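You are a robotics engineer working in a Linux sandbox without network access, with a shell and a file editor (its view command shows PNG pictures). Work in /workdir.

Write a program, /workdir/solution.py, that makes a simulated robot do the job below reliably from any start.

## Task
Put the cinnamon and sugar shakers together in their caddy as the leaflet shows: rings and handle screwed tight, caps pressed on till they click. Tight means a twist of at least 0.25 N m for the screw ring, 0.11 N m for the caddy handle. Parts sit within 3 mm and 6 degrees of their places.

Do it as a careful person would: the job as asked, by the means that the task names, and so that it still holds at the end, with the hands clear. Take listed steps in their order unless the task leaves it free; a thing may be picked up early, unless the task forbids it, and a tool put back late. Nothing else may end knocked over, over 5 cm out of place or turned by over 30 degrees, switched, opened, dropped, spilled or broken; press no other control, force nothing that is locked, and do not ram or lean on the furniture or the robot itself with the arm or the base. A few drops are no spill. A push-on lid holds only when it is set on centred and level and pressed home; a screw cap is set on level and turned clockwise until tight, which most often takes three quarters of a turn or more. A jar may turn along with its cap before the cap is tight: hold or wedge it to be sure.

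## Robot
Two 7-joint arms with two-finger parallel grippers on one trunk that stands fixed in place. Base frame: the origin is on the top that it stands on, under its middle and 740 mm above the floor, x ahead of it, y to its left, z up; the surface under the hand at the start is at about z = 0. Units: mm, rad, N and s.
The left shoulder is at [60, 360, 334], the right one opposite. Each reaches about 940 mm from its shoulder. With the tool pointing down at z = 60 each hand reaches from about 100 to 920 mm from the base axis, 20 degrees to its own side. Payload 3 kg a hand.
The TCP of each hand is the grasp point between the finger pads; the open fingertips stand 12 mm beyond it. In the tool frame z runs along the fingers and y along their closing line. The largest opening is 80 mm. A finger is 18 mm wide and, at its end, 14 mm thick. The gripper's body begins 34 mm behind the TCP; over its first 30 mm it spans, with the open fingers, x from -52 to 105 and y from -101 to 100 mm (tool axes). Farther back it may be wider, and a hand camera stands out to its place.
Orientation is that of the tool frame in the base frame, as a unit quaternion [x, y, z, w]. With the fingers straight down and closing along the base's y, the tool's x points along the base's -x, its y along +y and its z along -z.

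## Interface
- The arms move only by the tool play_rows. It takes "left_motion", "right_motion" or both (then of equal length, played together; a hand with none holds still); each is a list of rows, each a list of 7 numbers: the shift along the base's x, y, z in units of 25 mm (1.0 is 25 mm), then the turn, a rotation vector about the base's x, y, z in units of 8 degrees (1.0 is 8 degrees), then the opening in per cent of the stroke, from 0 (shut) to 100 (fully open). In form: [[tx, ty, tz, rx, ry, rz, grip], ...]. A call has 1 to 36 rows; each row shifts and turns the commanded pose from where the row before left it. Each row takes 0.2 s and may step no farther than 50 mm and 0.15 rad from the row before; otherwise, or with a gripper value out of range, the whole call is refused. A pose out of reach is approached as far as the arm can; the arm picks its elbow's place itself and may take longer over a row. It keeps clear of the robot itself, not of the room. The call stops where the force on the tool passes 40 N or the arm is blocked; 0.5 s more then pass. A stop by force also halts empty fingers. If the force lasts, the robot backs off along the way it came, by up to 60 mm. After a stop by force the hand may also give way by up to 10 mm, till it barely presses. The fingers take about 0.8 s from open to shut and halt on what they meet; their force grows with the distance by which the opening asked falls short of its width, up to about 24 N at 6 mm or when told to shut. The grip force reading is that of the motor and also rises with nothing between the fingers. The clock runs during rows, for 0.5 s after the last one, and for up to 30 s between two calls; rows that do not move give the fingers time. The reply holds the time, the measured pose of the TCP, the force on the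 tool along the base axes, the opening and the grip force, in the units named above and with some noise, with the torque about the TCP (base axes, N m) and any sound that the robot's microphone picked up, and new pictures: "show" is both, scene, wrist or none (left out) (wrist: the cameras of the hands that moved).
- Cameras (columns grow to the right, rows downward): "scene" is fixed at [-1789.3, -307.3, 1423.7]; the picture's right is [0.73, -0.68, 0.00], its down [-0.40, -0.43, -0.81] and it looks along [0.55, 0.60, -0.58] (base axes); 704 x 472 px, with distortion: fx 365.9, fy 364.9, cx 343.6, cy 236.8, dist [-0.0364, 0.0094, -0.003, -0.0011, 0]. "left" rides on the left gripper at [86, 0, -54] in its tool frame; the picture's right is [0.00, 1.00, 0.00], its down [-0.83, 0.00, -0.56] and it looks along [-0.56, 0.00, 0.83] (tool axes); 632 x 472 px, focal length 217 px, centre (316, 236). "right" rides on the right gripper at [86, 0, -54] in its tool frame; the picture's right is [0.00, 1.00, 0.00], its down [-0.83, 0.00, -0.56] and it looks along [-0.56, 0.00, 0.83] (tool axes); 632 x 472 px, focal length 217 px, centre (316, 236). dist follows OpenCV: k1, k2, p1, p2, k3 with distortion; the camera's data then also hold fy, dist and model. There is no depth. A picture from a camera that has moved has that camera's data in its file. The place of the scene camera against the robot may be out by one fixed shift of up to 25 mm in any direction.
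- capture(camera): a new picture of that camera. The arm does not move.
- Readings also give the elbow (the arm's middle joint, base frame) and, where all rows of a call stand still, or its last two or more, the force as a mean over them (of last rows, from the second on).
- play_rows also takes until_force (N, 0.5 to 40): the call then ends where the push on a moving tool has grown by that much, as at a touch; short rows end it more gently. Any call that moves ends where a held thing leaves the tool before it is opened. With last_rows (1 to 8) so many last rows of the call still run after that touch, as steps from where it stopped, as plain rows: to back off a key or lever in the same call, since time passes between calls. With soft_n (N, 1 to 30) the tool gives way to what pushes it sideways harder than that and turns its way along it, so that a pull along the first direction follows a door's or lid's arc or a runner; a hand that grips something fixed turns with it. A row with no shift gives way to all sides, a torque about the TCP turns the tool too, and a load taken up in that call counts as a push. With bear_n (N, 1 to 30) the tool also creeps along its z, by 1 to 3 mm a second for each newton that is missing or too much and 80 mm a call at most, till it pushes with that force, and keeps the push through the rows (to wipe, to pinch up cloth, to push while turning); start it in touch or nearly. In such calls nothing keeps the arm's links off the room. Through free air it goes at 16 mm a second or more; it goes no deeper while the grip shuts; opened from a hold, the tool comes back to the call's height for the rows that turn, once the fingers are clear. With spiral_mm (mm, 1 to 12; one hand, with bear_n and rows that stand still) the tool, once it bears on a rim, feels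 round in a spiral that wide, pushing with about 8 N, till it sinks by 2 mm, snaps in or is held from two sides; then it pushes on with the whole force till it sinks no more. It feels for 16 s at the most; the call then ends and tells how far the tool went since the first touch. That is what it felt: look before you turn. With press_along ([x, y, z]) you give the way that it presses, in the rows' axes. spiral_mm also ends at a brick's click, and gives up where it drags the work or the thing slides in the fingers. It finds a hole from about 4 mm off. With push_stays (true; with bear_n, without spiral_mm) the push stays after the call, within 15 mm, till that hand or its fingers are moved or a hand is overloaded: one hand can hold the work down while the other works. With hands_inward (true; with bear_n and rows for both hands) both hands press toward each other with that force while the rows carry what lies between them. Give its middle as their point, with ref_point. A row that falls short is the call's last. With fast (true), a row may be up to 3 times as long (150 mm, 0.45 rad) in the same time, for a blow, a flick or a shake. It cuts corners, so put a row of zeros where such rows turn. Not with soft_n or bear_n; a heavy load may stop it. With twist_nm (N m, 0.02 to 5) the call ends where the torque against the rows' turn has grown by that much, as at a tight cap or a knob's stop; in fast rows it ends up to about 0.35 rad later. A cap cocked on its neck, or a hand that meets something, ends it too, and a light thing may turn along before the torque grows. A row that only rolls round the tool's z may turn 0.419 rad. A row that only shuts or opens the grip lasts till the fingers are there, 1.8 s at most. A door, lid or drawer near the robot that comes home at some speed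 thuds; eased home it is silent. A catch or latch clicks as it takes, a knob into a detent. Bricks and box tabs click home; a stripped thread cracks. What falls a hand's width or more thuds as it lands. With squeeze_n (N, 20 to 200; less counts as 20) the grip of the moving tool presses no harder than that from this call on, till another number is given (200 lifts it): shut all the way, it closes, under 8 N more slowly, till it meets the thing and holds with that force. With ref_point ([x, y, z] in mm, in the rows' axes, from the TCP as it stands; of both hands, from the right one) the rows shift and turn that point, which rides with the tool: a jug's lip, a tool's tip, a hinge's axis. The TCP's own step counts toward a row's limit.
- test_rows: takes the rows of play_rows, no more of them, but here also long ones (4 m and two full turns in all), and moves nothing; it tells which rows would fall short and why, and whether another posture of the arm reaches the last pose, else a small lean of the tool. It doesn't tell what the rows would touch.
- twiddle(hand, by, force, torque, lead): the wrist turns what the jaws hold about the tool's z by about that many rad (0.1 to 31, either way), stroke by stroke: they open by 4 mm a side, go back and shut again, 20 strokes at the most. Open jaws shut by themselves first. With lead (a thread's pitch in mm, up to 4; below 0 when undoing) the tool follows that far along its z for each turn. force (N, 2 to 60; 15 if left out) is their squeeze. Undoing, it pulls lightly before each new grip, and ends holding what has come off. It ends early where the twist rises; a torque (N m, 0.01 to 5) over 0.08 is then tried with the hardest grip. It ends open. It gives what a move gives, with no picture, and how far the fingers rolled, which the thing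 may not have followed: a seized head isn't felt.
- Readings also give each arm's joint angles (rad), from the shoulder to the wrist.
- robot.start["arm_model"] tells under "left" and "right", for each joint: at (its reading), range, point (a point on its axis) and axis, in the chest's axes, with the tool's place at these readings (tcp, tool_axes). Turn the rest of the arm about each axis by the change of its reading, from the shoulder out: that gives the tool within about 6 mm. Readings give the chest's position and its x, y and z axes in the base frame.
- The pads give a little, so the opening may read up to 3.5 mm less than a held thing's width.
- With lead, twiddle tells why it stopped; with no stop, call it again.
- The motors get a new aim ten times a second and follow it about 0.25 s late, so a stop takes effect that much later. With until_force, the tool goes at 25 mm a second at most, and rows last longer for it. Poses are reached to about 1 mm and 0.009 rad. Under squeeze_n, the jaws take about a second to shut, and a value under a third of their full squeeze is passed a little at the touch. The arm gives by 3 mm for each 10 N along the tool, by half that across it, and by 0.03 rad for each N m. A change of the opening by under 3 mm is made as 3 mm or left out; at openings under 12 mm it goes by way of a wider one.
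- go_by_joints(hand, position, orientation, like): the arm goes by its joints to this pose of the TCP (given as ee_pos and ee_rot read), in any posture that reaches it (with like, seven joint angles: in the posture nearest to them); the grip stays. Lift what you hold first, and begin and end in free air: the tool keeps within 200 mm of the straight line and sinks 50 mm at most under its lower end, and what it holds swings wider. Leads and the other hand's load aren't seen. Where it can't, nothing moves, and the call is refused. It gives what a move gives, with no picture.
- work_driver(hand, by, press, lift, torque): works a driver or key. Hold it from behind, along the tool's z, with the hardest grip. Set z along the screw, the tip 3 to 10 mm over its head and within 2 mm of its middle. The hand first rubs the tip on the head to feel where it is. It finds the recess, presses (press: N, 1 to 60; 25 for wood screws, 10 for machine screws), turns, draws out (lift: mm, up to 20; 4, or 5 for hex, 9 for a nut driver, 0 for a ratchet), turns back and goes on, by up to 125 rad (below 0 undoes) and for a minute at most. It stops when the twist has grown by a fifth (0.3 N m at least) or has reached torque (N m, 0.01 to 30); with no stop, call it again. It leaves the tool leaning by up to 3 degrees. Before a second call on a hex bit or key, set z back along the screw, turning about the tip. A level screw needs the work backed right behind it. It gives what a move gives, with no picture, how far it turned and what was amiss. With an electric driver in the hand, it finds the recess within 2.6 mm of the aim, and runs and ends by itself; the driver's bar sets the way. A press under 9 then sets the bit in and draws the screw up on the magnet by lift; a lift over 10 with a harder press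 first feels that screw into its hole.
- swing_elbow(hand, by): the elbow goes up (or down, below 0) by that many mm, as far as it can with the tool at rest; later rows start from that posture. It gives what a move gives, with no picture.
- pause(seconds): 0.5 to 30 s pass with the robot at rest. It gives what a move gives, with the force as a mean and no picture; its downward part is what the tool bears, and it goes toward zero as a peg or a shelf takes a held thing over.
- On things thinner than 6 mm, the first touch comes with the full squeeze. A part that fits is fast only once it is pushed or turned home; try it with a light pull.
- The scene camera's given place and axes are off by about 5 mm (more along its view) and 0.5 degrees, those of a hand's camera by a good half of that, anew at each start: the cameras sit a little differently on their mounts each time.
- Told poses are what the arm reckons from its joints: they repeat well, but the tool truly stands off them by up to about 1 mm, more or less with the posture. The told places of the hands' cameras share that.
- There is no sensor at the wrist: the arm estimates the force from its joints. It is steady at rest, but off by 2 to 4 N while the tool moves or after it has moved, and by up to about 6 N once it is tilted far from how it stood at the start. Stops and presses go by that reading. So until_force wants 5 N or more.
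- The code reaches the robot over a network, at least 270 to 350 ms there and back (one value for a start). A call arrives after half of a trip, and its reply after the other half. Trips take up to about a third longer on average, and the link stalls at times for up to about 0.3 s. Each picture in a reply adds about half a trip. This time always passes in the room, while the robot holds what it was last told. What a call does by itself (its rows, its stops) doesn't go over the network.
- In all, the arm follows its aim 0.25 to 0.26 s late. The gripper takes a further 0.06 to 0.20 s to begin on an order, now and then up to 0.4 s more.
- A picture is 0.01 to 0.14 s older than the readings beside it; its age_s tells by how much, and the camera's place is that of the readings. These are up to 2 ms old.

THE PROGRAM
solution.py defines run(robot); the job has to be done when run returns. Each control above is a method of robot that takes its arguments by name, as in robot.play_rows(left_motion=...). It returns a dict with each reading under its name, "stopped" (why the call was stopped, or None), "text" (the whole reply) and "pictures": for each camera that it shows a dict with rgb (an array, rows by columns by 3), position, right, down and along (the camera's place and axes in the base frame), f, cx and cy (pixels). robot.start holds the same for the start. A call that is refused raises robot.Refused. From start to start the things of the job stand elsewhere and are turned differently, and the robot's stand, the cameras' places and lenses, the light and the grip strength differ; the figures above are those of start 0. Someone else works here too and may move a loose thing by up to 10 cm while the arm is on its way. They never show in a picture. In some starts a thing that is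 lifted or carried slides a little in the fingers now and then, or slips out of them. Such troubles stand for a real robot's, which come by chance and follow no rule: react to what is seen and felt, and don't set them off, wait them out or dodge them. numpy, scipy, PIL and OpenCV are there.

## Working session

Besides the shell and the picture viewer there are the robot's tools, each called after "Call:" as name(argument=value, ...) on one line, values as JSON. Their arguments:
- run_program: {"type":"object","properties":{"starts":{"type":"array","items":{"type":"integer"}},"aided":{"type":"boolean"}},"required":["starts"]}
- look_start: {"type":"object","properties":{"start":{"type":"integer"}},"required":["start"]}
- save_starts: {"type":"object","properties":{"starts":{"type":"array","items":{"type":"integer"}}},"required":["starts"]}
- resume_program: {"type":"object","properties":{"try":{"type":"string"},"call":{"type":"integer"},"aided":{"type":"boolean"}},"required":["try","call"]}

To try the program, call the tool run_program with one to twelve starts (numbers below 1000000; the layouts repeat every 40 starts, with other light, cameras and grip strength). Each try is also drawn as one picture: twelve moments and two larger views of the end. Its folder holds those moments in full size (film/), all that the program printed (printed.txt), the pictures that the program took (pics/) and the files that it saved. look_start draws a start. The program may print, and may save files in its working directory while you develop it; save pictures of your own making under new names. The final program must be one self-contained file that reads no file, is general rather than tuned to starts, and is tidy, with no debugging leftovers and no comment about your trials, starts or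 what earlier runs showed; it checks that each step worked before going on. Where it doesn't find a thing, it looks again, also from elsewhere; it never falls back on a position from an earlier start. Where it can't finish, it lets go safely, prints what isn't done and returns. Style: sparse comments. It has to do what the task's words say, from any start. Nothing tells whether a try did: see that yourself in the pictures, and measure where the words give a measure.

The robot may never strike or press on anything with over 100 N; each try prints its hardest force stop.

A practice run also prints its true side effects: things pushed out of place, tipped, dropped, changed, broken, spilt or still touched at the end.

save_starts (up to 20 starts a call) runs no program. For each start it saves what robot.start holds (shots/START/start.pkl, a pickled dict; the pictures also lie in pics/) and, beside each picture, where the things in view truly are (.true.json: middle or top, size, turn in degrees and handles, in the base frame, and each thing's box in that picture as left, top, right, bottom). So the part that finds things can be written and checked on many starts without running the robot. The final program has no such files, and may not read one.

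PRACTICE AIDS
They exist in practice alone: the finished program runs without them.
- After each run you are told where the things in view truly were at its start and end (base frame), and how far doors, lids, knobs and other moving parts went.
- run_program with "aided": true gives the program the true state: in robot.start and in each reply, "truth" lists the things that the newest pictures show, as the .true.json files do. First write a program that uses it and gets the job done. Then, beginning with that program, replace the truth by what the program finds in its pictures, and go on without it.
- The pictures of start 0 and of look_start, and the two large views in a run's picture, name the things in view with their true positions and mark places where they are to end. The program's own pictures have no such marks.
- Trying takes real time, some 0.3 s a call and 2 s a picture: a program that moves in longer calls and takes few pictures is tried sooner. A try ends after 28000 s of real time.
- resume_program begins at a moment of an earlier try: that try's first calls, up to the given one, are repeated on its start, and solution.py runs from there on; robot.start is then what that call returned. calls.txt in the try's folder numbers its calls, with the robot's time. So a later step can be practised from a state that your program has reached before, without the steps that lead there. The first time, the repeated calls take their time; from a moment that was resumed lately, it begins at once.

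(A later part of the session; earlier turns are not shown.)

```bash
cd /workdir && sed -n 420,440p src/f_job.py && cat src/d_plan.py
```

```text
                    self.persist(self.run_down, part)
                elif kind is CAP:
                    self.persist(self.press, part)
            if kind is RING:
                for ring in tops:
                    self.persist(self.tighten, ring)
        self.bring(things["handle"], self.seat(things["handle"], caddy))
        self.persist(self.screw_handle, things["handle"])


def run(robot):
    job = Job(robot)
    try:
        job.assemble()
        print("The shakers stand assembled in their caddy.")
    except Trouble as trouble:
        print(f"Not finished: {trouble}")
        job.recover()
    for hand in job.hands:
        job.park(hand)


# ---------------------------------------------------------------- planning

YAW_STEP = rad(15)
MIDDLE = np.array([380., 0., 0.])
FINGER_POINTS = finger_points(0).size // 3
HOLD_HEIGHT, TURN_HEIGHT = 60., 96.
RIGHTING, RIGHTING_TILTS = rad(82), rad([0, -12, -22, -26, -28, 45, 48, 55])


def backed(pose, distance):
    """The pose drawn back along the fingers."""
    return moved(pose, -np.asarray(distance, float)[..., None] * axes(pose)[..., 2])


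def raised(hand, pose, height):
    """Places at that height to go up to: toward easy reach, straight up, off the other arm, back along the fingers."""
    rise = max(0., height - pose[2])
    out = (pose[:3] - hand.arm.base) * [1, 1, 0]
    wrist = norm((out - 150 * axes(pose)[:, 2])[:2])
    easier = out / norm(out) * np.clip(np.clip(wrist, 360, 640) - wrist, -rise, rise)
    off = (pose[:3] - hand.arm.base * [1, -1, 1]) * [1, 1, 0]
    shifts = [easier, 0, off / norm(off) * min(rise, 150), heading(pose[3]) * rise * np.tan(np.clip(pose[4], -.8, .8))]
    return [moved(pose, rise * UP + shift) for shift in shifts]


def jaw_widths(part):
    """The opening of the jaws on the part and round it; an upturned sieve offers only its flange."""
    return (48., 65.) if part.kind is SIEVE and part.pitch > rad(150) else (part.kind.width, part.kind.opening)


@dataclass
class Load:
    """A part in the jaws: its foot and its axis in the tool's frame, and how it and the tool stood at the grip."""
    part: Thing
    foot: np.ndarray
    axis: np.ndarray
    origin: Thing
    taken: np.ndarray

    @classmethod
    def of(cls, part, pose):
        tool = axes(pose)
        return cls(part, (part.pos - pose[:3]) @ tool * [1, 0, 1], part.axis @ tool * [1, 0, 1], copy(part), pose.copy())

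    def pose(self, foot, yaw, tilt):
        """The tool's pose at that yaw and tilt which puts the part's foot there."""
        pose = np.r_[foot, yaw, tilt]
        return moved(pose, -axes(pose) @ self.foot)

    def points(self):
        """Points on the part's skin in the tool's frame, and as many where it would be had it slid down."""
        skin = self.origin.outline()
        return np.vstack([skin, skin - self.part.kind.sag * UP]) @ axes(self.taken) + self.foot


@dataclass
class Stance:
    hand: Hand
    pose: np.ndarray
    q: np.ndarray
    cost: float = 0.

    def guess(self, poses):
        """Joint angles near to those for other poses."""
        arm, q = self.hand.arm, np.tile(self.q, (len(poses), 1))
        swing = arm.bearing(poses) - arm.bearing(self.pose)
        q[:, 0] += arm.sense * swing
        q[:, 6] += arm.sense * (swing - poses[:, 3] + self.pose[3])
        return q

    def gap(self, points):
        """Distance of each point from this arm and its open hand."""
        local = (points - self.pose[:3]) @ axes(self.pose)
        gap = ball_gap(points, self.hand.arm.balls(self.q[None])[0], Arm.RADII)
        fingers = [[[-9, -52, -8], [9, 52, 12]], [[-9, -66, -34], [9, 66, -8]]]
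        for low, high in np.concatenate([HAND_BOXES, fingers]):
            gap = np.minimum(gap, norm(np.maximum(0, np.maximum(low - local, local - high)), axis=-1))
        return gap


class Planner:
    def __init__(self, room, hands):
        self.room, self.hands = room, hands
        self.margin, self.short, self.step, self.tilts = 6., 0., YAW_STEP, rad([0, 15, 30, 45])
        self.parked = {}
        for hand in hands:
            side = np.sign(hand.arm.base[1])
            pose = np.array([310, 890 * side, 420, rad(65) * side, 0])
            self.parked[hand] = Stance(hand, pose, hand.arm.solve(pose[None])[0][0])

    def thorough(self):
        """A planner that searches more finely and goes closer to things."""
        planner = copy(self)
        planner.margin, planner.short, planner.step = 2.5, 5., rad(5)
        planner.tilts = rad([0, 8, -12, 15, -22, 22, 30, 38, 45, 60, 75])
        return planner

    def other(self, hand):
        return self.hands[hand is self.hands[0]]

    @staticmethod
    def gap_to_arm(hand, poses, q, opening, other):
        links = other.gap(hand.arm.balls(q)) - Arm.RADII
        return np.minimum(other.gap(placed(hand_points(opening), poses)).min(1), links.min(1))

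    @staticmethod
    def gap_to_table(points):
        """The fingers may all but touch the table."""
        return points[..., 2] + np.where(np.arange(points.shape[-2]) < FINGER_POINTS, 14, -2)

    def gap_to_shoulders(self, hand, points):
        """Distance from the space round the arms' bases that the robot keeps a hand out of."""
        bases = [(*h.arm.base[:2], 0, 0, 0, 94, 122, 0) for h in self.hands]
        shoulder = self.other(hand).arm.base + np.outer([170, 330, 430], UP)
        return np.minimum(prism_gap(points, bases), ball_gap(points, shoulder, np.array([92, 140, 128])))

    def clearance(self, hand, poses, q, opening, skip=(), other=None):
        points, balls = placed(hand_points(opening), poses), hand.arm.balls(q)
        lower = balls[:, Arm.LOWER]
        links = np.min([self.room.gap(lower), self.gap_to_shoulders(hand, lower), lower[..., 2]], 0)
        gaps = [self.room.gap(points, skip), self.gap_to_shoulders(hand, points), self.gap_to_table(points),
                links - Arm.RADII[Arm.LOWER], ball_gap(points, balls[:, Arm.UPPER], Arm.RADII[Arm.UPPER])]
        room = np.hstack(gaps).min(1)
        return np.minimum(room, self.gap_to_arm(hand, poses, q, opening, other)) if other else room

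    def stances(self, hand, point, tilts, opening, skip=(), step=None, yaws=None, short=0., from_above=False):
        """The ways in which the hand can stand at the point (or short of it, on the side away from its camera) and come there."""
        arm, bearing = hand.arm, hand.arm.bearing(point)
        wrist = np.arange(rad(-225), rad(135), step or self.step) if yaws is None else \
            wrap(arm.sense * (bearing - yaws) + rad(45)) - rad(45)
        poses = np.array([[*point, bearing - arm.sense * w, tilt] for tilt in tilts for w in wrist])
        poses[:, :3] += short * heading(poses[:, 3])
        points = placed(hand_points(opening)[::3], poses)
        poses = poses[np.minimum(self.room.gap(points, skip), points[..., 2] + 14).min(1) > self.margin]
        if not len(poses):
            return []
        q, ok = arm.solve(poses)
        poses, q = poses[ok], q[ok]
        if not len(q):
            return []
        away = moved(poses, 70 * UP) if from_above else backed(poses, 70.)
        q_away, ok = arm.solve(away, q, steps=14)
        room = np.minimum(self.clearance(hand, poses, q, opening, skip),
                          self.clearance(hand, away, q_away, opening, skip))
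        slack = np.minimum(q - arm.low, arm.high - q)
        cost = (np.maximum(0, 18 - room) ** 2 / 30 + 8 * np.maximum(0, .5 - slack).sum(1)
                + 6 * np.maximum(0, 1.2 - q[:, 3]) + np.abs(q[:, 2]) + .5 * np.abs(q[:, 4]))
        found = [Stance(hand, *row) for row in zip(poses, q, cost)]
        return [s for s, good in zip(found, ok & (room > self.margin)) if good]

    def is_clear(self, stance, goals, opening, margin=0., skip=(), other=None, load=None):
        """Whether the arm, in a posture like the stance's, can pass the goals; the margin holds between the ends."""
        hand, poses = stance.hand, np.vstack([goals[0], spaced(goals, 22., .2)])
        q, ok = hand.arm.solve(poses, stance.guess(poses), steps=25)
        if not ok.all():
            return False
        room = self.clearance(hand, poses, q, opening, skip, other)
        if load is not None:
            room = np.minimum(room, self.room.gap(placed(load, poses), skip).min(1))
        from_ends = np.minimum(*[norm(poses[:, :3] - end[:3], axis=1) for end in (goals[0], goals[-1])])
        return (room > np.maximum(self.margin / 2, np.minimum(margin, from_ends / 9))).all()

    def ascent(self, stance, pose, skip=(), other=None):
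        """A free place high over the pose, from which the arm may go by its joints."""
        for top in raised(stance.hand, pose, 400 if pose[4] > .9 else 335):
            if self.is_clear(stance, [pose, top], 72., self.margin, skip, other):
                return top
        return None

    def skims(self, start, goal, part, load):
        """Ways from start to goal that rise only as far as things in the way demand, the lowest first."""
        body = np.vstack([load, hand_points(part.kind.width)[::2]])
        count = int(np.clip(max(norm((goal - start)[:3]) / 25, norm((goal - start)[3:]) / .2), 4, 28))
        shares, lifts = np.linspace(0, 1, count), np.arange(0, 240, 12.)
        across = heading(np.arctan2(*(goal - start)[1::-1]) + np.pi / 2)
        ways = []
        for bulge in (0, 45, -45, 100, -100):
            way = moved(np.linspace(start, goal, count), np.outer(bulge * np.sin(np.pi * shares), across))
            way[:, 2] = min(start[2], goal[2])
            points = placed(body, way)[:, None] + lifts[:, None, None] * UP
            from_ends = np.minimum(*[norm((way - end)[:, :2], axis=1) for end in (start, goal)])
            blocked = (np.minimum(self.room.gap(points, [part]), points[..., 2]).min(2)
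                       < np.clip(from_ends / 8, self.margin / 2 + 2, 15)[:, None])
            floor = way[:, 2] + np.where(blocked, lifts + 12, 0).max(1)
            floor[[0, -1]] = np.maximum(floor[[0, -1]], [start[2], goal[2]])
            apart = norm(way[:, None, :2] - way[:, :2], axis=-1)
            way[:, 2] = (floor - 1.2 * np.maximum(0, apart - 1.2 * np.diag(apart, 1).mean())).max(1)
            drop = placed(load, way)[..., 2].min(1)
            ways.append(((drop + 15 + part.kind.sag).mean() * (np.diag(apart, 1).sum() + 1), way))
        return [way for _, way in sorted(ways, key=first_item)]

    @staticmethod
    def arcs(hand, start, goal):
        """Ways from start to goal round the arm's base, ever higher."""
        arm = hand.arm
        for height in np.arange(start[2] + 20, 380, 40):
            for first, last in zip(raised(hand, start, height), raised(hand, goal, height)):
                way = np.linspace(first, last, 9)
                reach = np.linspace(*[norm((pose[:3] - arm.base)[:2]) for pose in (first, last)], 9)
                way[:, :2] = (arm.base + reach[:, None]
                              * heading(np.linspace(arm.bearing(first), arm.bearing(last), 9)))[:, :2]
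                way[1:, 2] = np.maximum(first[2], last[2] - np.maximum(0, norm((way - last)[1:, :2], axis=1) - 90))
                yield way

    def carry(self, take, start, goal, end, load):
        """The lowest free way from start to goal with the load in hand; it goes on to the end."""
        part, points = load.part, load.points()
        for way in chain(self.skims(start, goal, part, points), self.arcs(take.hand, start, goal)):
            if self.is_clear(take, [start, *way, goal, end], part.kind.width, 12, [part], load=points):
                return [start, *way, goal]
        return None

    def route(self, take, put, part, goal):
        """The way from one stance to a place near the other, from which the camera sees both part and seat."""
        load = Load.of(part, take.pose)
        skin = np.split(load.points(), 2)[0]
        if not goal.on and self.room.gap(placed(skin, put.pose), [part]).min() < 8:
            return None
        height = part.kind.entry + 30 if goal.on else part.lift
        for rise, back in ((0, 40), (0, 0), (25, 40), (75, 40), (75, 0))[3 * (part.kind is HANDLE):]:
            above = moved(put.pose, (height + rise) * UP)
            hover = moved(above, back * bool(goal.on) * heading(put.pose[3]))
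            if self.is_clear(put, [hover, above], part.kind.width, 8, [part], load=load.points()):
                return self.carry(take, moved(take.pose, part.lift * UP), hover, above, load)
        return None

    def tower(self, thing):
        """The thing and the round parts under it."""
        return [t for t in self.room.things.values() if t.kind.stack and (t is thing or thing.rests_on(t))]

    @staticmethod
    def grip_point(part, tilt):
        """Where the jaws take the part: on its axis, with the fingertips clear of the table and of a flange."""
        kind, tips = part.kind, 2 + 12 * np.cos(tilt) + 9 * abs(np.sin(tilt))
        height = max(kind.grip, tips + 7.5 * (kind is SIEVE)) + 4 * (kind is JAR and tilt > rad(20))
        point = part.pos + part.axis * (kind.height if part.pitch > rad(150) else height)
        return np.r_[point[:2], max(point[2], tips)]

    def takes(self, hand, part, tilt, way_round):
        """Stances that grip the part, across it if it is long or lies on its side."""
        yaws = None
        if part.kind is CADDY:
            yaws = part.yaw + rad([90, 270])
        elif part.lying:
            yaws = part.yaw + rad([90 + 90 * way_round])
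        return self.stances(hand, self.grip_point(part, tilt), [tilt], jaw_widths(part)[1], [part, *self.tower(part)],
                            yaws=yaws, short=self.short * np.sign(tilt) * (part.kind is not CADDY))

    def puts(self, take, part, goal, way_round):
        """Stances that set the part down as the goal shows it, once it is taken so."""
        tilt = take.pose[4] + way_round * (part.pitch - goal.pitch)
        short, _, z, _, _ = Load.of(part, take.pose).pose(goal.pos * UP, 0., tilt)
        return self.stances(take.hand, np.r_[goal.pos[:2], z], [tilt], jaw_widths(part)[1],
                            [part, *(self.tower(goal.on) if goal.on else ())], short=short,
                            yaws=goal.yaw + rad([90, 270]) if part.kind is CADDY else None)

    def transfers(self, part, goal):
        """Pairs of stances that take the part and set it down at the goal, the better ones of each sort first."""
        waiting, tilts = [], self.tilts if part.pitch == goal.pitch else RIGHTING_TILTS
        for tilt in tilts:
            for hand, way_round in product(self.hands, (1, -1) if part.pitch else (1,)):
                takes = self.takes(hand, part, tilt, way_round)
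                puts = takes and self.puts(takes[0], part, goal, way_round)
                pairs = []
                for take in takes:
                    options = [(take.cost + put.cost + 9 * abs(tilt) + .5 * abs(put.q[6] - take.q[6]), take, put)
                               for put in puts if part.kind is not CADDY
                               or abs(np.sin(put.pose[3] - take.pose[3] - goal.yaw + part.yaw)) < .1]
                    pairs += sorted(options, key=first_item)[:1]
                pairs.sort(key=first_item)
                waiting += [(cost + rank, take, put) for rank, (cost, take, put) in enumerate(pairs[:6])]
            waiting.sort(key=first_item)
            while waiting and (tilt == tilts[-1] or waiting[0][0] < 9 * abs(tilt) + 3):
                yield waiting.pop(0)

    def drags(self, part):
        """Stances that only just get hold of a part in a tight corner, each with the pose to slide it to."""
        stances, opening = [], 30. if part.kind is CADDY else jaw_widths(part)[1]
        for hand in self.hands:
            if part.kind is CADDY:
                for corner in np.mgrid[-1:2:2, -1:2:2, 1:2].reshape(3, -1).T:
                    wall = part.pos + spin(UP, part.yaw) @ (corner * [WELL_OFFSET, 32, CADDY.grip])
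                    stances += self.stances(hand, wall, rad([0, 15]), opening, [part], yaws=part.yaw + rad([0, 180]))
            else:
                point = self.grip_point(part, rad(45))
                for short in (14, 20):
                    stances += self.stances(hand, point, rad([45, 60]), opening, [part], short=short,
                                            yaws=part.yaw + rad([0, 180]) if part.lying else None)
        for stance in sorted(stances, key=lambda s: s.cost)[::3][:12]:
            load = (part.pos + part.outline() - stance.pose[:3]) @ axes(stance.pose)
            shifts = circle(65., 1., 12)
            freedom = self.room.gap(part.pos + shifts + 100 * UP, [part]) - norm(part.pos + shifts - MIDDLE, axis=1)
            for shift in shifts[np.argsort(-freedom)[:3]]:
                end = moved(stance.pose, shift)
                if (self.is_clear(stance, [stance.pose, end, backed(end, 70.)], opening, skip=[part])
                        and self.room.gap(placed(load, spaced([stance.pose, end], 15., 1.)), [part]).min() > 1):
                    yield stance, end, opening
                    break

    @staticmethod
    def windows(stances, count, step=YAW_STEP):
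        """Runs of so many neighbouring stances, each listed clockwise."""
        stances = sorted(stances, key=lambda s: -s.pose[3])
        runs = [stances[i:i + count] for i in range(len(stances) - count + 1)]
        return [run for run in runs if run[0].pose[3] - run[-1].pose[3] < (count - .5) * step]

    def sweep(self, ring, tower):
        """The cheapest wide run of upright stances for turning the ring."""
        runs = []
        for hand in self.hands:
            stances = self.stances(hand, np.r_[ring.pos[:2], RING.seat + 12], [0], RING.opening, tower)
            runs += [run for count in (5, 7, 9, 11, 13) for run in self.windows(stances, count)]
        return min(runs, key=lambda run: max(s.cost for s in run) + 30 / len(run), default=None)

    def duets(self, jar, skip):
        """A stance that holds the jar from the side with a run of stances that turn its ring, best first."""
        found, foot, step = [], jar.pos * [1, 1, 0], YAW_STEP / 2
        for holder in self.hands:
            turner = self.other(holder)
            holds = self.stances(holder, foot + UP * HOLD_HEIGHT, rad([83, 76, 68]), 72., skip, step,
                                 short=6., from_above=True)
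            turns = holds and self.stances(turner, foot + UP * TURN_HEIGHT, rad([-45, -35, -27, 45, 60]), 68.,
                                           skip, step)
            for hold in sorted(holds, key=lambda s: s.cost)[:30]:
                facing = [s for s in turns if np.sign(s.pose[4]) * np.cos(s.pose[3] - hold.pose[3]) < -.7]
                if len(facing) < 3:
                    continue
                gaps = self.gap_to_arm(turner, np.array([s.pose for s in facing]), np.array([s.q for s in facing]),
                                       68., hold)
                free = [Stance(turner, s.pose, s.q, s.cost + max(0, 13 - gap) ** 2 / 12)
                        for s, gap in zip(facing, gaps) if gap > 5]
                runs = [run for tilt in {s.pose[4] for s in free}
                        for run in self.windows([s for s in free if s.pose[4] == tilt], 3, step)]
                if runs:
                    run = min(runs, key=lambda run: max(s.cost for s in run))
                    found.append((hold.cost + max(s.cost for s in run), hold, run))
        return sorted(found, key=first_item)

    def imagine(self, things):
        planner = copy(self)
        planner.room = copy(self.room)
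        planner.room.things = {t.name: t for t in things}
        return planner

    def without(self, things):
        return self.imagine(t for t in self.room.things.values() if t not in things)

    def loose(self):
        return [t for t in self.room.things.values() if t.kind.stack and t.kind is not HANDLE and t.on is None]

    def in_way(self, points, but=None):
        return [t for t in self.loose() if t is not but and prism_gap(points, t.prisms()).min() < self.margin + 3]

    def station_cost(self, caddy):
        """How hard both rings would be to tighten with the caddy standing so."""
        things = [caddy] + [t for t in self.room.things.values() if t.kind in (HANDLE, HOLDER)]
        towers = []
        for side in (-1, 1):
            well = caddy.pos + side * WELL_OFFSET * heading(caddy.yaw)
            towers.append([Thing(f"{side} {n}", kind, well + UP * foot)
                           for n, (kind, foot) in enumerate(((JAR, JAR.seat), (SIEVE, SIEVE.seat), (RING, RING_HOME)))])
        planner, worst = self.imagine(things + towers[0] + towers[1]), 0.
        for tower in towers:
            duets = planner.duets(tower[0], tower)
            if len(duets) < 2 or not planner.sweep(tower[2], tower):
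                return np.inf
            worst = max(worst, duets[1][0])
        return worst

    def stations(self, caddy):
        """Places for the caddy that leave both hands room, with the parts that lie in the way."""
        loose = self.loose()
        firm = self.without([caddy, *loose])
        handle = self.room.things["handle"].pos
        trials, ranks = [], []
        for x, y, yaw in np.mgrid[260:470:20, -340:350:20, 0:180:20].reshape(3, -1).T:
            trial = Thing("caddy", CADDY, np.array([x, y, 0.]), rad(yaw))
            rim = trial.pos + trial.outline()
            if firm.room.gap(rim).min() < 25:
                continue
            gaps = prism_gap(np.array([t.pos for t in loose]), trial.prisms())
            in_way = [t for t, gap in zip(loose, gaps) if gap < (58 if t.kind is JAR else 44)]
            trials.append((trial, in_way))
            ranks.append(5 * len(in_way) + max(0, 340 - x) / 20 + abs(y) / 90 + 2 * abs(np.cos(trial.yaw))
                         + max(0, 260 - norm(trial.pos - handle)) / 20
                         + max(0, 90 - prism_gap(rim, self.room.leaflets).min()) / 25)
        ranks, found = np.array(ranks), []
        places = np.array([[*t.pos[:2], 60 * np.cos(2 * t.yaw), 60 * np.sin(2 * t.yaw)] for t, _ in trials])
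        for count in range(70):
            best = ranks.argmin()
            trial, in_way = trials[best]
            cost = self.station_cost(trial) + 3 * len(in_way) + max(0, abs(trial.pos[1]) - 120) / 50
            ranks += np.maximum(0, 1 - norm(places - places[best], axis=1) / 70) * (3 if cost > 30 else 1)
            ranks[best] = np.inf
            if np.isfinite(cost):
                found.append((cost, trial, in_way))
            if found and min(f[0] for f in found) < 7 + count / 5:
                break
        return [f[1:] for f in sorted(found, key=first_item)]

    def free_spots(self, part, avoid):
        """Places on the table where the part can be set aside, away from the points to avoid."""
        feet = np.mgrid[150:520:15., -450:560:15., 0:1].reshape(3, -1).T
        radius = norm((part.pos + part.outline() - part.middle)[:, :2], axis=1).max()
        gap = self.room.gap(feet + UP, [part])
        if len(avoid):
            gap = np.minimum(gap, ball_gap(feet, avoid * [1, 1, 0], 10.))
        easy = np.abs([norm(feet - hand.arm.base, axis=1) - 520 for hand in self.hands])
        rank = (np.maximum(0, 75 - gap + radius) + np.maximum(0, easy - 170).sum(0) / 8
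                + norm(feet - part.pos, axis=1) / 30)
        rank[gap < radius + 14] = np.inf
        spots = []
        while len(spots) < 8 and np.isfinite(rank.min()):
            spots.append(feet[rank.argmin()])
            rank[norm(feet - spots[-1], axis=1) < 50] = np.inf
        return spots
```

```bash
cd /workdir && cat src/e_look.py src/c_hand.py
```

```text
# ---------------------------------------------------------------- looking about

PARTS = {JAR: ("cinnamon shaker", "sugar shaker"), SIEVE: ("gold sieve", "silver sieve"),
         RING: ("first ring", "second ring"), CAP: ("brown cap", "white cap")}
NAMES = {CADDY: ("caddy",), HOLDER: ("holder",), **PARTS}
SCANS = (((110, 340, 570), (-350, -120)), ((230, 460, 720), (-560, -240, 0)))
CAMERA = np.array([86., 0., -54.])


class Looker:
    """Keeps the picture of the room up to date."""

    def __init__(self, robot):
        self.robot, self.readings = robot, dict(robot.start)
        self.hands = [Hand(robot, side, self.readings) for side in ("left", "right")]
        self.room = Room()
        self.things = self.room.things
        self.planner = Planner(self.room, self.hands)
        self.lost = []

    def withdraw(self, hand, other=None):
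        """Raise the empty hand to where it may go by its joints."""
        if hand.pose[2] < (395 if hand.pose[4] > .9 else 325):
            top = self.planner.ascent(Stance(hand, hand.pose, hand.q), hand.pose, other=other)
            hand.move(raised(hand, hand.pose, 400)[0] if top is None else top)

    def park(self, hand):
        rest = self.planner.parked[hand]
        if norm(hand.pose[:3] - rest.pose[:3]) > 20:
            self.withdraw(hand)
            if not hand.jump(rest.pose, rest.q):
                hand.move(moved(hand.pose, 60 * UP), rest.pose)

    def take_stance(self, stance, pose, opening, skip=(), other=None):
        """Bring the empty hand to the pose, from which it can go on to the stance."""
        hand = stance.hand
        top = self.planner.ascent(stance, pose, skip, other)
        if top is None:
            top = self.planner.thorough().ascent(stance, pose, skip, other)
        if top is None:
            return False
        if other is None:
            self.park(self.planner.other(hand))
        self.withdraw(hand)
        q, _ = hand.arm.solve(top[None], stance.guess(top[None]))
        hand.grip = opening
        if not (hand.jump(top, q[0]) and hand.can_follow(pose, stance.pose)):
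            return False
        hand.travel(pose)
        return True

    def scan(self, lines):
        """Views of the table from high above, along lines at these y for the left and the right hand."""
        views = []
        for hand, ys in zip(self.hands, lines):
            poses = []
            for count, y in enumerate(ys):
                for x, z, tilt in ((390, 380, 24), (230, 350, 34))[::-1 if count % 2 else 1]:
                    pose = np.array([x, y, z, 0, rad(tilt)])
                    poses.append(moved(pose, -axes(pose) @ CAMERA))
            self.park(self.planner.other(hand))
            self.withdraw(hand)
            top = moved(poses[0], 50 * UP)
            if hand.jump(top, hand.arm.solve(top[None])[0][0]):
                for pose in poses:
                    hand.move(pose, step=48)
                    views.append(hand.look())
        return views

    def pirouette(self, hand, middle):
        """Views all round from one place, which show how the camera sits on its mount."""
        side = np.sign(hand.arm.base[1])
        for x, z in ((320, 200), (280, 200), (360, 200), (280, 290)):
            point = np.array([x, side * min(side * middle + 60, 60), z])
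            poses = np.array([[*point, hand.arm.bearing(point) + side * turn, 0] for turn in (1.5, 0, -1.5, -3)])
            stance = Stance(hand, poses[0], hand.arm.solve(poses[:1])[0][0])
            if self.planner.is_clear(stance, poses, 80., 10) and self.take_stance(stance, poses[0], 80.):
                return [hand.look() for pose in poses if not hand.move(pose, turn=.145)]
        return []

    def overlook(self, point, yaws=None):
        """A view from above the point, if a hand can get there."""
        for height in (205, 280):
            stances = [stance for hand in self.hands for stance in self.planner.stances(
                hand, np.r_[point[:2], height], [0], 80., step=rad(30), yaws=yaws)]
            for stance in sorted(stances, key=lambda s: s.cost + abs(s.q[6]))[:3]:
                if self.take_stance(stance, stance.pose, 80.):
                    return [stance.hand.look()]
        return []

    def survey(self):
        """Find and name all the things, and chart what else stands on the table."""
        for hand in self.hands:
            hand.travel(np.r_[hand.pose[:2], max(380, hand.pose[2]), hand.pose[3:]])
        kinds = [kind for kind, names in NAMES.items() for _ in names]
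        views = self.scan(SCANS[0])
        found = identify(views, kinds)
        if not found:
            raise Trouble("the parts are not to be seen")
        for foot, yaw in find_leaflets(bare_table(views, with_handle(found))):
            self.room.add_leaflet(foot, yaw)
        for hand in self.hands[::-1]:
            views += self.pirouette(hand, np.mean([thing.pos[1] for thing in found]))
        calibrate(views, self.hands, with_handle(found))
        found = identify(views, kinds)
        calibrate(views, self.hands, with_handle(found))
        tints = {thing: warmth(views, thing) for thing in found}
        for lines in SCANS[::-1]:
            missing = list((Counter(kinds) - Counter(thing.kind for thing in tints)).elements())
            if missing:
                more = self.scan(lines)
                tints.update({thing: warmth(more, thing) for thing in identify(more, missing, tints)})
                views += more
        for kind, names in NAMES.items():
            alike = sorted((thing for thing in tints if thing.kind is kind), key=tints.get, reverse=True)
            if len(alike) < len(names):
                raise Trouble(f"the {' or the '.join(names)} is not to be seen")
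            for thing, name in zip(alike, names):
                thing.name = name
        self.things.update({thing.name: thing for thing in with_handle(tints)})
        self.room.mark_clutter(bare_table(views, self.things.values()))
        self.read_labels(views)

    def read_labels(self, views):
        """Turn the caddy's x toward the sugar's well."""
        caddy = self.things["caddy"]
        evidence = label_side(views, caddy, self.things.values())
        for yaw in caddy.yaw + rad([90, -90, 55, -55, 125, -125]):
            if abs(evidence) < .7:
                evidence += label_side(self.overlook(caddy.pos - 120 * heading(yaw), yaw + rad([0, -25, 25])),
                                       caddy, self.things.values())
        log("labels", evidence)
        if abs(evidence) < .2:
            raise Trouble("the caddy's labels are not to be seen")
        caddy.yaw += np.pi * (evidence < 0)

    def group(self, thing):
        """The thing and all that rests on it."""
        return [thing] + [other for other in self.things.values() if other.rests_on(thing)]

    def pin(self, view, thing):
        """Put the thing's place right by the view; False if it is not there."""
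        if not pinpoint(view, self.group(thing), self.things.values(), 15. if thing.kind.block else 9.):
            return False
        for part in self.planner.tower(thing):
            part.pos = np.r_[thing.pos[:2], part.pos[2]]
        return True

    def follow(self, view, thing, around=None, fallen=False):
        """Search the view for a thing that has gone elsewhere on the table."""
        group = self.group(thing)
        if thing.kind is CADDY and len(group) > 1:
            return pinpoint(view, group, self.things.values(), 110.)
        around = thing.middle if around is None else around
        match = seek(view, thing, self.room, around, thing.kind.rests if fallen else ())
        if match and thing.kind.block:
            mover(group)([*(match.pos - thing.pos)[:2], wrap(2 * (match.yaw - thing.yaw)) / 2])
        elif match:
            thing.pos, thing.yaw, thing.pitch = match.pos, match.yaw, match.pitch
        return match is not None

    def review(self, view, but):
        """Follow the other things that the view shows to have been moved."""
        for thing in self.things.values():
            if thing.on is None and thing is not but and norm(thing.pos - view.position) < 400:
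                score, count = likeness(view, thing, self.things.values())
                if count > 55 and score < .3:
                    log("doubt", thing.name, round(score, 2), count)
                    self.follow(view, thing)

    def spot(self, hand, thing):
        """Look at the thing and put its place right; False if it is not where it was."""
        view = hand.look()
        there = self.pin(view, thing)
        if not there and not self.follow(view, thing.base, fallen=True):
            self.lost.append(thing.base)
        elif not there and thing.on and not self.pin(view, thing):
            self.lost.append(thing)
        self.review(view, thing.base)
        return there

    def inspect(self, hand, under):
        """Look at the part in hand and at its seat; False if the seat is not there."""
        view = hand.look()
        measure_load(view, hand)
        return self.pin(view, under) or (self.follow(view, under.base) and self.pin(view, under))

    def search_views(self, point):
        """Views from above the point, from round about, then of the whole table, each with the point it shows best."""
        for shift in (0, *circle(130, 0, 4)):
            yield from ((view, point + shift) for view in self.overlook(point + shift))
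        for lines in SCANS:
            yield from ((view, view.position * [1, 1, 0]) for view in self.scan(lines))

    def find_lost(self):
        """Look for what has gone missing: in its seat, if it has one, and on the table."""
        while self.lost:
            thing = self.lost.pop()
            under = thing.on
            for view, around in self.search_views(thing.middle):
                if under and self.pin(view, thing):
                    break
                thing.on = None
                if len(self.group(thing)) == 1 or not under:
                    if self.follow(view, thing, around, fallen=True):
                        break
                thing.on = under
            else:
                raise Trouble(f"the {thing.name} is not to be found")


# ---------------------------------------------------------------- moving a hand

class Hand:
    """One arm and its gripper. Rows are relative, so the commanded pose is kept track of here."""

    def __init__(self, robot, side, readings):
        self.robot, self.side, self.readings = robot, side, readings
        self.arm = Arm(readings, side)
        self.mount = np.zeros(6)
        self.grip = 80.
        self.load = None
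        self.heard_click = False
        self.take_bearings()

    def read(self, what):
        return np.array(self.readings[f"{self.side}_{what}"], float)

    @property
    def q(self):
        return self.read("joint angles")

    @property
    def tcp(self):
        return self.read("ee_pos")

    @property
    def opening(self):
        return float(self.read("opening"))

    @property
    def tool(self):
        return Rotation.from_quat(self.read("ee_rot")).as_matrix()

    def take_bearings(self):
        """Take the pose from the readings; the wrist's joint tells how far round the yaw has gone."""
        self.pose = np.r_[self.tcp, self.arm.bearing(self.tcp) - self.arm.sense * self.q[6], 0]
        self.settle(1)

    def settle(self, share):
        """Draw the commanded pose toward the measured one."""
        if share == 1:
            self.aim = self.tool
        else:
            off = Rotation.from_matrix(self.tool @ self.aim.T).as_rotvec()
            self.aim = Rotation.from_rotvec(share * off).as_matrix() @ self.aim
        across = self.aim[:, 1]
        yaw = self.pose[3] + wrap(np.arctan2(-across[0], across[1]) - self.pose[3])
        tilt = np.arctan2(-self.aim[:, 2] @ heading(yaw), -self.aim[2, 2])
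        self.pose = np.r_[self.pose[:3] + share * (self.tcp - self.pose[:3]), yaw, tilt]

    def rows(self, poses):
        shifts = np.diff(np.vstack([self.pose[:3], poses[:, :3]]), axis=0)
        tools = np.concatenate([self.aim[None], axes(poses)])
        turns = Rotation.from_matrix(tools[1:] @ tools[:-1].swapaxes(1, 2)).as_rotvec()
        return np.c_[shifts / 25, turns / rad(8), np.full(len(poses), self.grip / .8)].tolist()

    def play(self, rows, **options):
        reply = self.robot.play_rows(**{f"{self.side}_motion": rows}, **options)
        self.readings.update(reply)
        self.heard_click |= any(line.startswith("heard") and ("snap" in line or "click" in line)
                                for line in reply["text"].splitlines())
        return reply

    def still(self, count, **options):
        return self.play([[0] * 6 + [self.grip / .8]] * count, **options)

    def move(self, *goals, step=40., turn=.12, free=True, **options):
        """Go through the goals; returns why the robot stopped short, or None."""
        poses = spaced([self.pose, *goals], step, turn)
        for part in np.array_split(poses, -(-len(poses) // 36)):
            stopped = self.play(self.rows(part), **options)["stopped"]
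            if stopped:
                self.pose = part[norm((part - np.r_[self.tcp, 0, 0])[:, :3], axis=1).argmin()].copy()
                self.settle(1)
                return stopped
            self.pose, self.aim = part[-1].copy(), axes(part[-1])
            if free:
                self.settle(.3 if norm(self.tcp - self.pose[:3]) < 2.5 else 1)
        return None

    def travel(self, *goals, **options):
        """A move through free air, which must arrive."""
        stopped = self.move(*goals, **options)
        if stopped or norm(self.tcp - goals[-1][:3]) > 15:
            raise Trouble(f"the {self.side} hand did not arrive: {stopped or 'out of reach'}")

    def can_follow(self, *goals):
        poses = spaced([self.pose, *goals], 150., .8)
        reply = self.robot.test_rows(**{f"{self.side}_motion": self.rows(poses)})
        return "fall short" not in reply["text"]

    def by_joints(self, pose, q):
        try:
            reply = self.robot.go_by_joints(hand=self.side, position=pose[:3].tolist(), like=q.tolist(),
                                            orientation=Rotation.from_matrix(axes(pose)).as_quat().tolist())
        except self.robot.Refused:
            return False
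        self.readings.update(reply)
        self.pose = pose.copy()
        self.settle(1)
        return not reply["stopped"]

    def jump(self, pose, q):
        """Go by the joints between two high places, a long way in two legs."""
        arm = self.arm
        start, end = arm.bearing(self.pose), arm.bearing(pose)
        if abs(end - start) < rad(75) and self.by_joints(pose, q):
            return True
        bearing = (start + end) / 2
        via = np.r_[arm.base + 440 * heading(bearing) + 400 * UP, bearing - arm.sense * (q[6] + self.q[6]) / 2, 0]
        return self.by_joints(via, arm.solve(via[None])[0][0]) and self.by_joints(pose, q)

    def jaws(self, opening):
        self.grip = float(np.clip(opening, 0, 80))
        self.still(1)
        return self.opening

    def twiddle(self, **options):
        reply = self.robot.twiddle(hand=self.side, **options)
        self.readings.update(reply)
        self.take_bearings()
        log("twiddle", self.tcp, self.q, self.opening, [l for l in reply["text"].splitlines() if not l.startswith(("left_", "right_", "chest", "head", "time"))])
        return reply["stopped"]

    def look(self):
        reply = self.robot.capture(camera=self.side)
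        self.readings.update(reply)
        return View(reply["pictures"][self.side], self)
```

```bash
cd /workdir && cat src/b_eye.py
```

```text
# ---------------------------------------------------------------- seeing

def lookup(field, pixels):
    """The field's values at the pixels, and zero outside it."""
    count = pixels.size // 2
    block = np.zeros((count // 512 + 1, 512, 2), np.float32)
    block.reshape(-1, 2)[:count] = pixels.reshape(-1, 2)
    values = cv2.remap(field, block, None, cv2.INTER_LINEAR, borderMode=cv2.BORDER_CONSTANT)
    return values.reshape(-1, *field.shape[2:])[:count].reshape(pixels.shape[:-1] + field.shape[2:])


def slopes(image):
    return [cv2.Scharr(image, cv2.CV_32F, *order, scale=1 / 32) for order in ((1, 0), (0, 1))]


def edge_field(gx, gy):
    """The cosine and sine of twice each edge's direction, fading where the edge is faint."""
    xx, xy, yy = (gx * gx).sum(2), (gx * gy).sum(2), (gy * gy).sum(2)
    return np.dstack([xx - yy, 2 * xy]) / (xx + yy + FAINT_EDGE ** 2)[..., None]


def doubled(normals):
    return np.stack([normals[..., 0] ** 2 - normals[..., 1] ** 2, 2 * normals[..., 0] * normals[..., 1]], -1)


FAINT_EDGE = .06
SURE = .42


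class View:
    """A picture of a hand's camera, with its mount's error taken out."""

    def __init__(self, picture, hand):
        self.hand = hand
        self.told = np.array(picture["position"], float)
        self.axes = np.array([picture[axis] for axis in ("right", "down", "along")], float)
        self.focus, self.centre = picture["f"], np.array([picture["cx"], picture["cy"]]) - .5
        self.image = cv2.GaussianBlur(np.log(np.float32(picture["rgb"]) + 14), (0, 0), .6)
        self.slopes = slopes(self.image)
        self.field = edge_field(*self.slopes)
        self.clear = np.zeros(self.image.shape[:2], np.uint8)
        self.clear[3:-3, 3:-3] = 1
        palm = np.mgrid[-30:24:2j, -110:110:2j, -34:-33].reshape(3, -1).T
        self.clear[int(self.project(hand.tcp + palm @ hand.tool.T)[:, 1].min()) - 3:] = 0
        for finger in finger_points(hand.opening):
            self.blank(hand.tcp + finger @ hand.tool.T)

    def blank(self, points):
        hull = cv2.convexHull(np.int32(self.project(points).round()))
        cv2.fillConvexPoly(self.clear, hull, 0)
        cv2.polylines(self.clear, [hull], True, 0, 9)

    def without(self, bodies):
        """A copy that leaves out these sets of points and all between them."""
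        view = copy(self)
        view.clear = self.clear.copy()
        for points in bodies:
            view.blank(points)
        view.field = self.field * view.clear[..., None]
        return view

    @property
    def position(self):
        return self.told + self.hand.mount[:3] @ self.axes

    def project(self, points):
        local = (points - self.position) @ self.axes.T
        local = local + np.cross(local, self.hand.mount[3:])
        return self.centre + self.focus * local[..., :2] / np.maximum(local[..., 2:], 1.)

    def shows(self, points):
        return lookup(self.clear, self.project(points)) > 0

    def trace(self, thing, others):
        """The thing's edges that show here: points in its own frame, and their normals in the picture."""
        points, tangents = thing.edges(self.position)
        world = thing.pos + points @ thing.frame.T
        keep = self.shows(world)
        for other in {thing, *others}:
            if keep.any():
                keep[keep] = ~other.hides(world[keep], self.position)
        along = self.project(world + tangents @ thing.frame.T)[keep] - self.project(world)[keep]
        return points[keep], along[:, ::-1] * [1, -1] / np.maximum(norm(along, axis=1, keepdims=True), 1e-6)

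    def agreement(self, points, normals):
        """How well the picture's edges run through each of the points, from -1 to 1."""
        return (lookup(self.field, self.project(points)) * doubled(normals)).sum(-1)

    def match(self, points, normals, reach):
        """Where along each normal the nearest good edge lies, and how good it is."""
        offsets = np.arange(-reach - .5, reach + .6, .5)
        pixels = self.project(points)[:, None] + offsets[:, None] * normals[:, None]
        gx, gy = (lookup(slope, pixels) for slope in self.slopes)
        nx, ny = normals.T[..., None, None]
        across, along = norm(gx * nx + gy * ny, axis=-1), norm(gy * nx - gx * ny, axis=-1)
        before, middle, after = across[:, :-2], across[:, 1:-1], across[:, 2:]
        worth = ((across ** 2 - along ** 2) / (across ** 2 + along ** 2 + FAINT_EDGE ** 2))[:, 1:-1]
        worth = np.maximum(worth, 0) * (middle >= before) * (middle > after)
        best = np.arange(len(points)), (worth * np.exp(-(offsets[1:-1] / reach) ** 2)).argmax(1)
        fine = (after - before)[best] / np.maximum((2 * middle - before - after)[best], 1e-6) / 4
        return (pixels[:, 1:-1][best] * normals).sum(1) + np.clip(fine, -.25, .25), worth[best]


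def adjust(views, things, others, place, start, spread, reaches=(2.5, 1.5, 1.5)):
    """Fit the things' edges to the views by the numbers that place() applies; returns them."""
    values = start = np.array(start, float)
    for reach in reaches:
        place(values)
        pairs = []
        for view in views:
            for thing in things:
                points, normals = view.trace(thing, others)
                if len(points) > 5:
                    target, worth = view.match(thing.pos + points @ thing.frame.T, normals, reach)
                    pairs.append((view, thing, points, normals, target, worth))
        if not pairs:
            break

        def misses(trial):
            place(trial)
            return np.concatenate([(view.project(thing.pos + points @ thing.frame.T) * normals).sum(1) - target
                                   for view, thing, points, normals, target, _ in pairs])

        miss, worth = misses(values), np.concatenate([pair[-1] for pair in pairs])
        jacobian = np.stack([(misses(values + step) - miss) / .01 for step in .01 * np.diag(spread)], 1)
        change = np.zeros(len(values))
        for _ in range(6):
            weight = worth / (1 + ((miss + jacobian @ change) / (.3 * reach)) ** 2) / 3
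            change = -np.linalg.solve(jacobian.T * weight @ jacobian + np.eye(len(values)),
                                      jacobian.T * weight @ miss + (values - start) / spread)
        values = values + change * spread
    place(values)
    return values


def likeness(view, thing, others):
    """How well the view bears the thing out, and on how many points."""
    points, normals = view.trace(thing, others)
    if len(points) < 8:
        return 0., 0
    world = thing.pos + points @ thing.frame.T
    target, worth = view.match(world, normals, 1.5)
    return np.mean(worth * np.exp(-((view.project(world) * normals).sum(1) - target) ** 2 / 2)), len(points)


def appraise(views, things, others):
    """The mean likeness in the views that show them, with a doubt against things seen only a little."""
    total, weight = 0., 10.
    for view in views:
        for thing in things:
            score, count = likeness(view, thing, others)
            share = count / (norm(view.position - thing.pos) / 300) ** 2
            total, weight = total + score * share, weight + share
    return total / weight


def nearest(views, point, count):
    """The closest views that show the point."""
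    return sorted((view for view in views if view.shows(point)), key=lambda view: norm(view.position - point))[:count]


def mover(things):
    """A function that shifts things that stand together, and turns them about the first, from where they are now."""
    pivot, origins = things[0].middle, [(thing.pos, thing.yaw) for thing in things]

    def place(values):
        turn = spin(UP, values[2])
        for thing, (pos, yaw) in zip(things, origins):
            thing.pos, thing.yaw = pivot + turn @ (pos - pivot) + [*values[:2], 0], yaw + values[2]

    return place


def locate(views, things, others, radius, turns=(0.,), room=None, step=1.5):
    """Shift things that stand together to where the views show them best, up to the radius away."""
    place = mover(things)
    ticks = np.linspace(-radius, radius, 2 * min(45, round(radius / step)) + 1).round(3)
    shifts = np.stack(np.meshgrid(ticks, ticks, 0), -1).reshape(-1, 3)
    if room:
        shifts = shifts[(room.gap(things[0].middle + shifts, room.things.values()) > 5) | ~shifts.any(1)]
    scores = np.zeros((len(turns), len(shifts)))
    for score, turn in zip(scores, turns):
        place([0, 0, turn])
        count = 30
        for view, thing in product(views, things):
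            points, normals = view.trace(thing, others)
            score += view.agreement(thing.pos + points @ thing.frame.T + shifts[:, None], normals).sum(1)
            count += len(points)
        score /= count ** .7
    turn, shift = np.unravel_index(scores.argmax(), scores.shape)
    adjust(views, things, others, place, [*shifts[shift, :2], turns[turn]], np.array([2, 2, .04]))


def pinpoint(view, things, others, radius=9.):
    """Put things that stand together where the view shows them; False if it does not show them near there."""
    place = mover(things)
    log("pinpoint?", things[0].name, things[0].pos)
    turns = rad(np.arange(-24, 25, 3)) if things[0].kind.block or things[0].lying else (0.,)
    locate([view], things, others, radius, turns)
    score = appraise([view], things, others)
    log("pinpoint", things[0].name, round(score, 2), things[0].pos)
    if score < SURE:
        place([0, 0, 0])
    return score >= SURE


def measure_load(view, hand):
    """Correct by the view how far the part has slid in the jaws."""
    load, part = hand.load, hand.load.part
    foot = load.foot

    def place(values):
        load.foot = foot + values[0] * np.cross((0, 1, 0), load.axis) + values[1] * load.axis
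        part.pos = hand.tcp + hand.tool @ load.foot

    def score(values):
        place(values)
        return likeness(view, part, [])[0] - .08 * abs(values[0]) - min(.1, .02 * abs(values[1]))

    trials = np.mgrid[-1:1.1:.5, part.kind.grip - part.kind.height - 11:1.1:.5].reshape(2, -1).T
    values = adjust([view], [part], [], place, max(trials, key=score), np.array([.3, .5]))
    log("load", part.name, round(likeness(view, part, [])[0], 2), values)
    if likeness(view, part, [])[0] < SURE:
        place(np.zeros(2))


def hoop(radius):
    """What the edge field of a circle looks like on the chart."""
    x, y = np.mgrid[-16:17, -16:17] * Room.CELL
    band = np.maximum(0, 1 - np.abs(np.hypot(x, y) - radius) / Room.CELL)
    return np.float32(doubled(heading(np.arctan2(x, y))) * band[..., None] / band.sum())


def votes(views, circles, window=np.s_[:, :]):
    """For each place on the table, how well the views show these circles (radius, z) over it."""
    total, weight = 0., 1e-3
    for view in views:
        for radius, z in circles:
            points = Room.CHART[window] + z * UP
            pixels = view.project(points)
            clear = np.float32(lookup(view.clear, pixels))
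            field = edge_field(*slopes(lookup(view.image, pixels))) * clear[..., None]
            score = sum(cv2.filter2D(field[..., i], -1, hoop(radius)[..., i]) for i in (0, 1))
            steep = np.clip(1.4 - norm((points - view.position)[..., :2], axis=-1) / (view.position[2] - z + 100), 0, 1)
            total = total + cv2.dilate(score, np.ones((3, 3))) * steep
            weight = weight + cv2.blur(clear, (17, 17)) * steep
    return total / (weight + .15 * len(circles))


def peaks(chart, count, apart=16):
    """The cells of the chart's highest peaks."""
    chart, cells = chart.copy(), []
    for _ in range(count):
        row, column = np.unravel_index(chart.argmax(), chart.shape)
        cells.append((row, column))
        cv2.circle(chart, (int(column), int(row)), int(apart / Room.CELL), -1., -1)
    return cells


CIRCLES = {JAR: ((22.6, 82),), SIEVE: ((24, 8), (17.6, 22)), RING: ((27.8, 15), (19.4, 15)), CAP: ((22, 16),),
           HOLDER: ((10, 30), (14, 143)), CADDY: ((WELL_RADIUS, 26),)}


def candidates(views, kind, count, around=None):
    """Things of the kind at the likeliest places on the table, or within a hand's reach of a point."""
    window = np.s_[:, :] if around is None else Room.window(around, 260)
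    chart, places = votes(views, CIRCLES[kind], window), Room.CHART[window]
    yaws = np.zeros(chart.shape)
    if kind is CADDY:
        angles = rad(np.arange(0, 180, 3))
        cells = np.dstack(np.indices(chart.shape)[::-1])
        pairs = [np.minimum(*[lookup(np.float32(chart), cells + side * heading(angle)[1::-1] * WELL_OFFSET / Room.CELL)
                              for side in (-1, 1)]) for angle in angles]
        chart, yaws = np.max(pairs, 0), angles[np.argmax(pairs, 0)]
    return [Thing("", kind, places[cell].copy(), yaws[cell]) for cell in peaks(chart, count)]


def with_handle(things):
    """The things, and the handle that stands in the holder among them."""
    return [*things] + [Thing("handle", HANDLE, thing.pos + HANDLE_STOWED * UP, on=thing)
                        for thing in things if thing.kind is HOLDER]


def identify(views, kinds, known=(), around=None):
    """The best matches on the table for a list of kinds, clear of each other and of the known things."""
    options = []
    for kind in dict.fromkeys(kinds):
        for thing in candidates(views, kind, 3 if kind.block else 7, around):
            group, close = with_handle([thing]), nearest(views, thing.pos + 20 * UP, 4)
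            turns = {CADDY: rad([0, -3, 3]), HOLDER: rad(np.arange(0, 90, 5))}.get(kind, (0.,))
            locate(close, group, [*known, *group], 4.5, turns)
            options.append((appraise(close, group, [*known, *group]), thing))
    found, wanted = [], list(kinds)
    for score, thing in sorted(options, key=first_item, reverse=True):
        taken = [row for other in (*known, *found) for row in other.prisms()]
        if score > SURE and thing.kind in wanted and prism_gap(thing.pos + thing.outline() * [1, 1, 0], taken).min() > -3:
            log("found", thing.pos, round(score, 2))
            found.append(thing)
            wanted.remove(thing.kind)
    return found


def seek(view, thing, room, around, rests):
    """The best-supported way in which the thing may stand or lie near a point, or None."""
    known = [other for other in room.things.values() if other.base is not thing]
    view = view.without(room.sheets + [other.pos + other.outline() for other in known])
    options = [] if thing.kind is HANDLE else identify([view], [thing.kind], known, around)
    trials = [match.laid(match.pos, np.pi) for match in options if 180 in thing.kind.rests]
    rough = copy(view)
    rough.field = cv2.GaussianBlur(view.field, (0, 0), 1.2)
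    for pitch in rests:
        tiles = []
        for x, y, yaw in product((-100, 0, 100), (-100, 0, 100), range(0, 360, 30) if pitch < 180 else [0]):
            tiles.append(Thing(thing.name, thing.kind, around, rad(yaw)).laid(around + [x, y, 0], rad(pitch)))
            turns = rad(np.arange(-12, 13, 4 if thing.kind is HANDLE else 12))
            locate([rough], tiles[-1:], [], 51., turns if pitch < 180 else (0.,), room, step=3.)
        for trial in sorted(tiles, key=lambda trial: -appraise([view], [trial], []))[:3]:
            trials += [trial, copy(trial)]
            mover(trials[-1:])([0, 0, np.pi])
    for trial in trials:
        locate([view], [trial], [], 9., rad(np.arange(-8, 9, 2)) if trial.lying else (0.,))
    options += trials
    ranked = []
    for option in options:
        score, count = likeness(view, option, [])
        log("seek", option.middle, np.degrees([option.yaw, option.pitch]).round(), round(score, 2), count)
        if score > SURE + .05 and count > 30 and room.gap(option.middle, room.things.values()) > 5:
            ranked.append(((score - .3) * count, option))
    return max(ranked, key=first_item, default=(0, None))[1]


def colours(views, points, things):
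    """The colour, as logarithms, at each of the points in each view that shows nearly all of them."""
    for view in views:
        shown = view.shows(points)
        for thing in things:
            shown &= ~thing.hides(points, view.position)
        if shown.mean() > .8:
            yield view, lookup(view.image, view.project(points))


def warmth(views, thing):
    """How much redder than blue its top is."""
    top = thing.pos + circle(9, thing.outline()[:, 2].max())
    shades = [np.median(colour[:, 0] - colour[:, 2]) for _, colour in colours(nearest(views, thing.pos, 6), top, [])]
    return np.median(shades or [.5])


def bare_table(views, things):
    """For each place on the chart, the share of the views that show bare wood there."""
    samples = []
    for view in views:
        view = view.without(thing.pos + thing.outline() for thing in things)
        pixels = view.project(Room.CHART)
        red, green, blue = np.moveaxis(lookup(view.image, pixels), -1, 0)
        weight = lookup(view.clear, pixels) * (300 / norm(Room.CHART - view.position, axis=-1)) ** 3
        samples.append((view.hand, np.dstack([red - green, green - blue]), weight))
    near = prism_gap(Room.CHART, [row for thing in things for row in thing.prisms()]) < 50
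    total, weights = .01, .02
    for hand, tint, weight in samples:
        wood = np.median(np.vstack([t[near & (w > .2)] for h, t, w in samples if h is hand]), axis=0)
        total = total + weight * (norm(tint - wood, axis=-1) < .45 * norm(wood))
        weights = weights + weight
    return total / weights


def find_leaflets(bare):
    """Foot and yaw of each leaflet: a long straight border at the back with wood before it and paper behind."""
    border = np.minimum(np.roll(2 * bare - 1, 2, axis=0), np.roll(1 - 2 * bare, -2, axis=0))
    border = np.pad(np.float32(border), ((0, 0), (100, 0)))
    x, y = np.mgrid[-45:46, -110:111] * Room.CELL
    yaws, charts = rad(np.arange(-20, 21)), []
    for yaw in yaws:
        line = (np.abs(x * np.cos(yaw) + y * np.sin(yaw)) < 4) & (np.abs(y * np.cos(yaw) - x * np.sin(yaw)) < 210)
        charts.append(cv2.filter2D(border, -1, np.float32(line / line.sum()), borderType=cv2.BORDER_CONSTANT))
    best = np.max(charts, 0) * (np.abs(Room.CHART[:, :1, 0] - 470) < 140)
    log("leaflets", [best[cell] for cell in peaks(best, 2, 400)])
    return [(Room.CORNER + Room.CELL * np.array([row, column - 100, 0]), yaws[np.argmax(charts, 0)[row, column]])
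            for row, column in peaks(best, 2, 400) if best[row, column] > .08]


def label_side(views, caddy, things):
    """Positive if the pale sugar label lies toward the caddy's +x, negative if not, small if it is not seen."""
    evidence = 0.
    for side in (1, -1):
        strip = np.mgrid[-8:70:4, -38.5:-38, 10:18:3].reshape(3, -1).T
        points = caddy.pos + strip * [side, side, 1] @ caddy.frame.T
        for view, colour in colours(views, points, things):
            way = view.position - points.mean(0)
            facing = -side * caddy.frame[:, 1] @ way * 300 / norm(way) ** 2
            paler = np.median(colour[strip[:, 0] > 22, 2]) - np.median(colour[strip[:, 0] < 10, 2])
            if facing > .2:
                log("label", side, round(facing, 2), round(paler, 2))
                evidence += side * facing * np.clip(4 * paler - 1, -1, 1)
    return evidence


def calibrate(views, hands, things):
    """Find how the cameras sit on their mounts, together with the places of the things."""
    def place(values):
        for hand, mount in zip(hands, values[:12].reshape(2, 6)):
            hand.mount = mount
        for thing, (x, y, yaw) in zip(things, values[12:].reshape(-1, 3)):
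            thing.pos, thing.yaw = np.array([x, y, thing.pos[2]]), yaw

    start = np.r_[np.zeros(12), np.ravel([[*thing.pos[:2], thing.yaw] for thing in things])]
    spread = np.r_[np.tile([3, 3, 4, .006, .006, .006], 2), np.tile([6, 6, .06], len(things))]
    adjust(views, things, things, place, start, spread, (6, 4, 3, 2, 1.5, 1.5))
```

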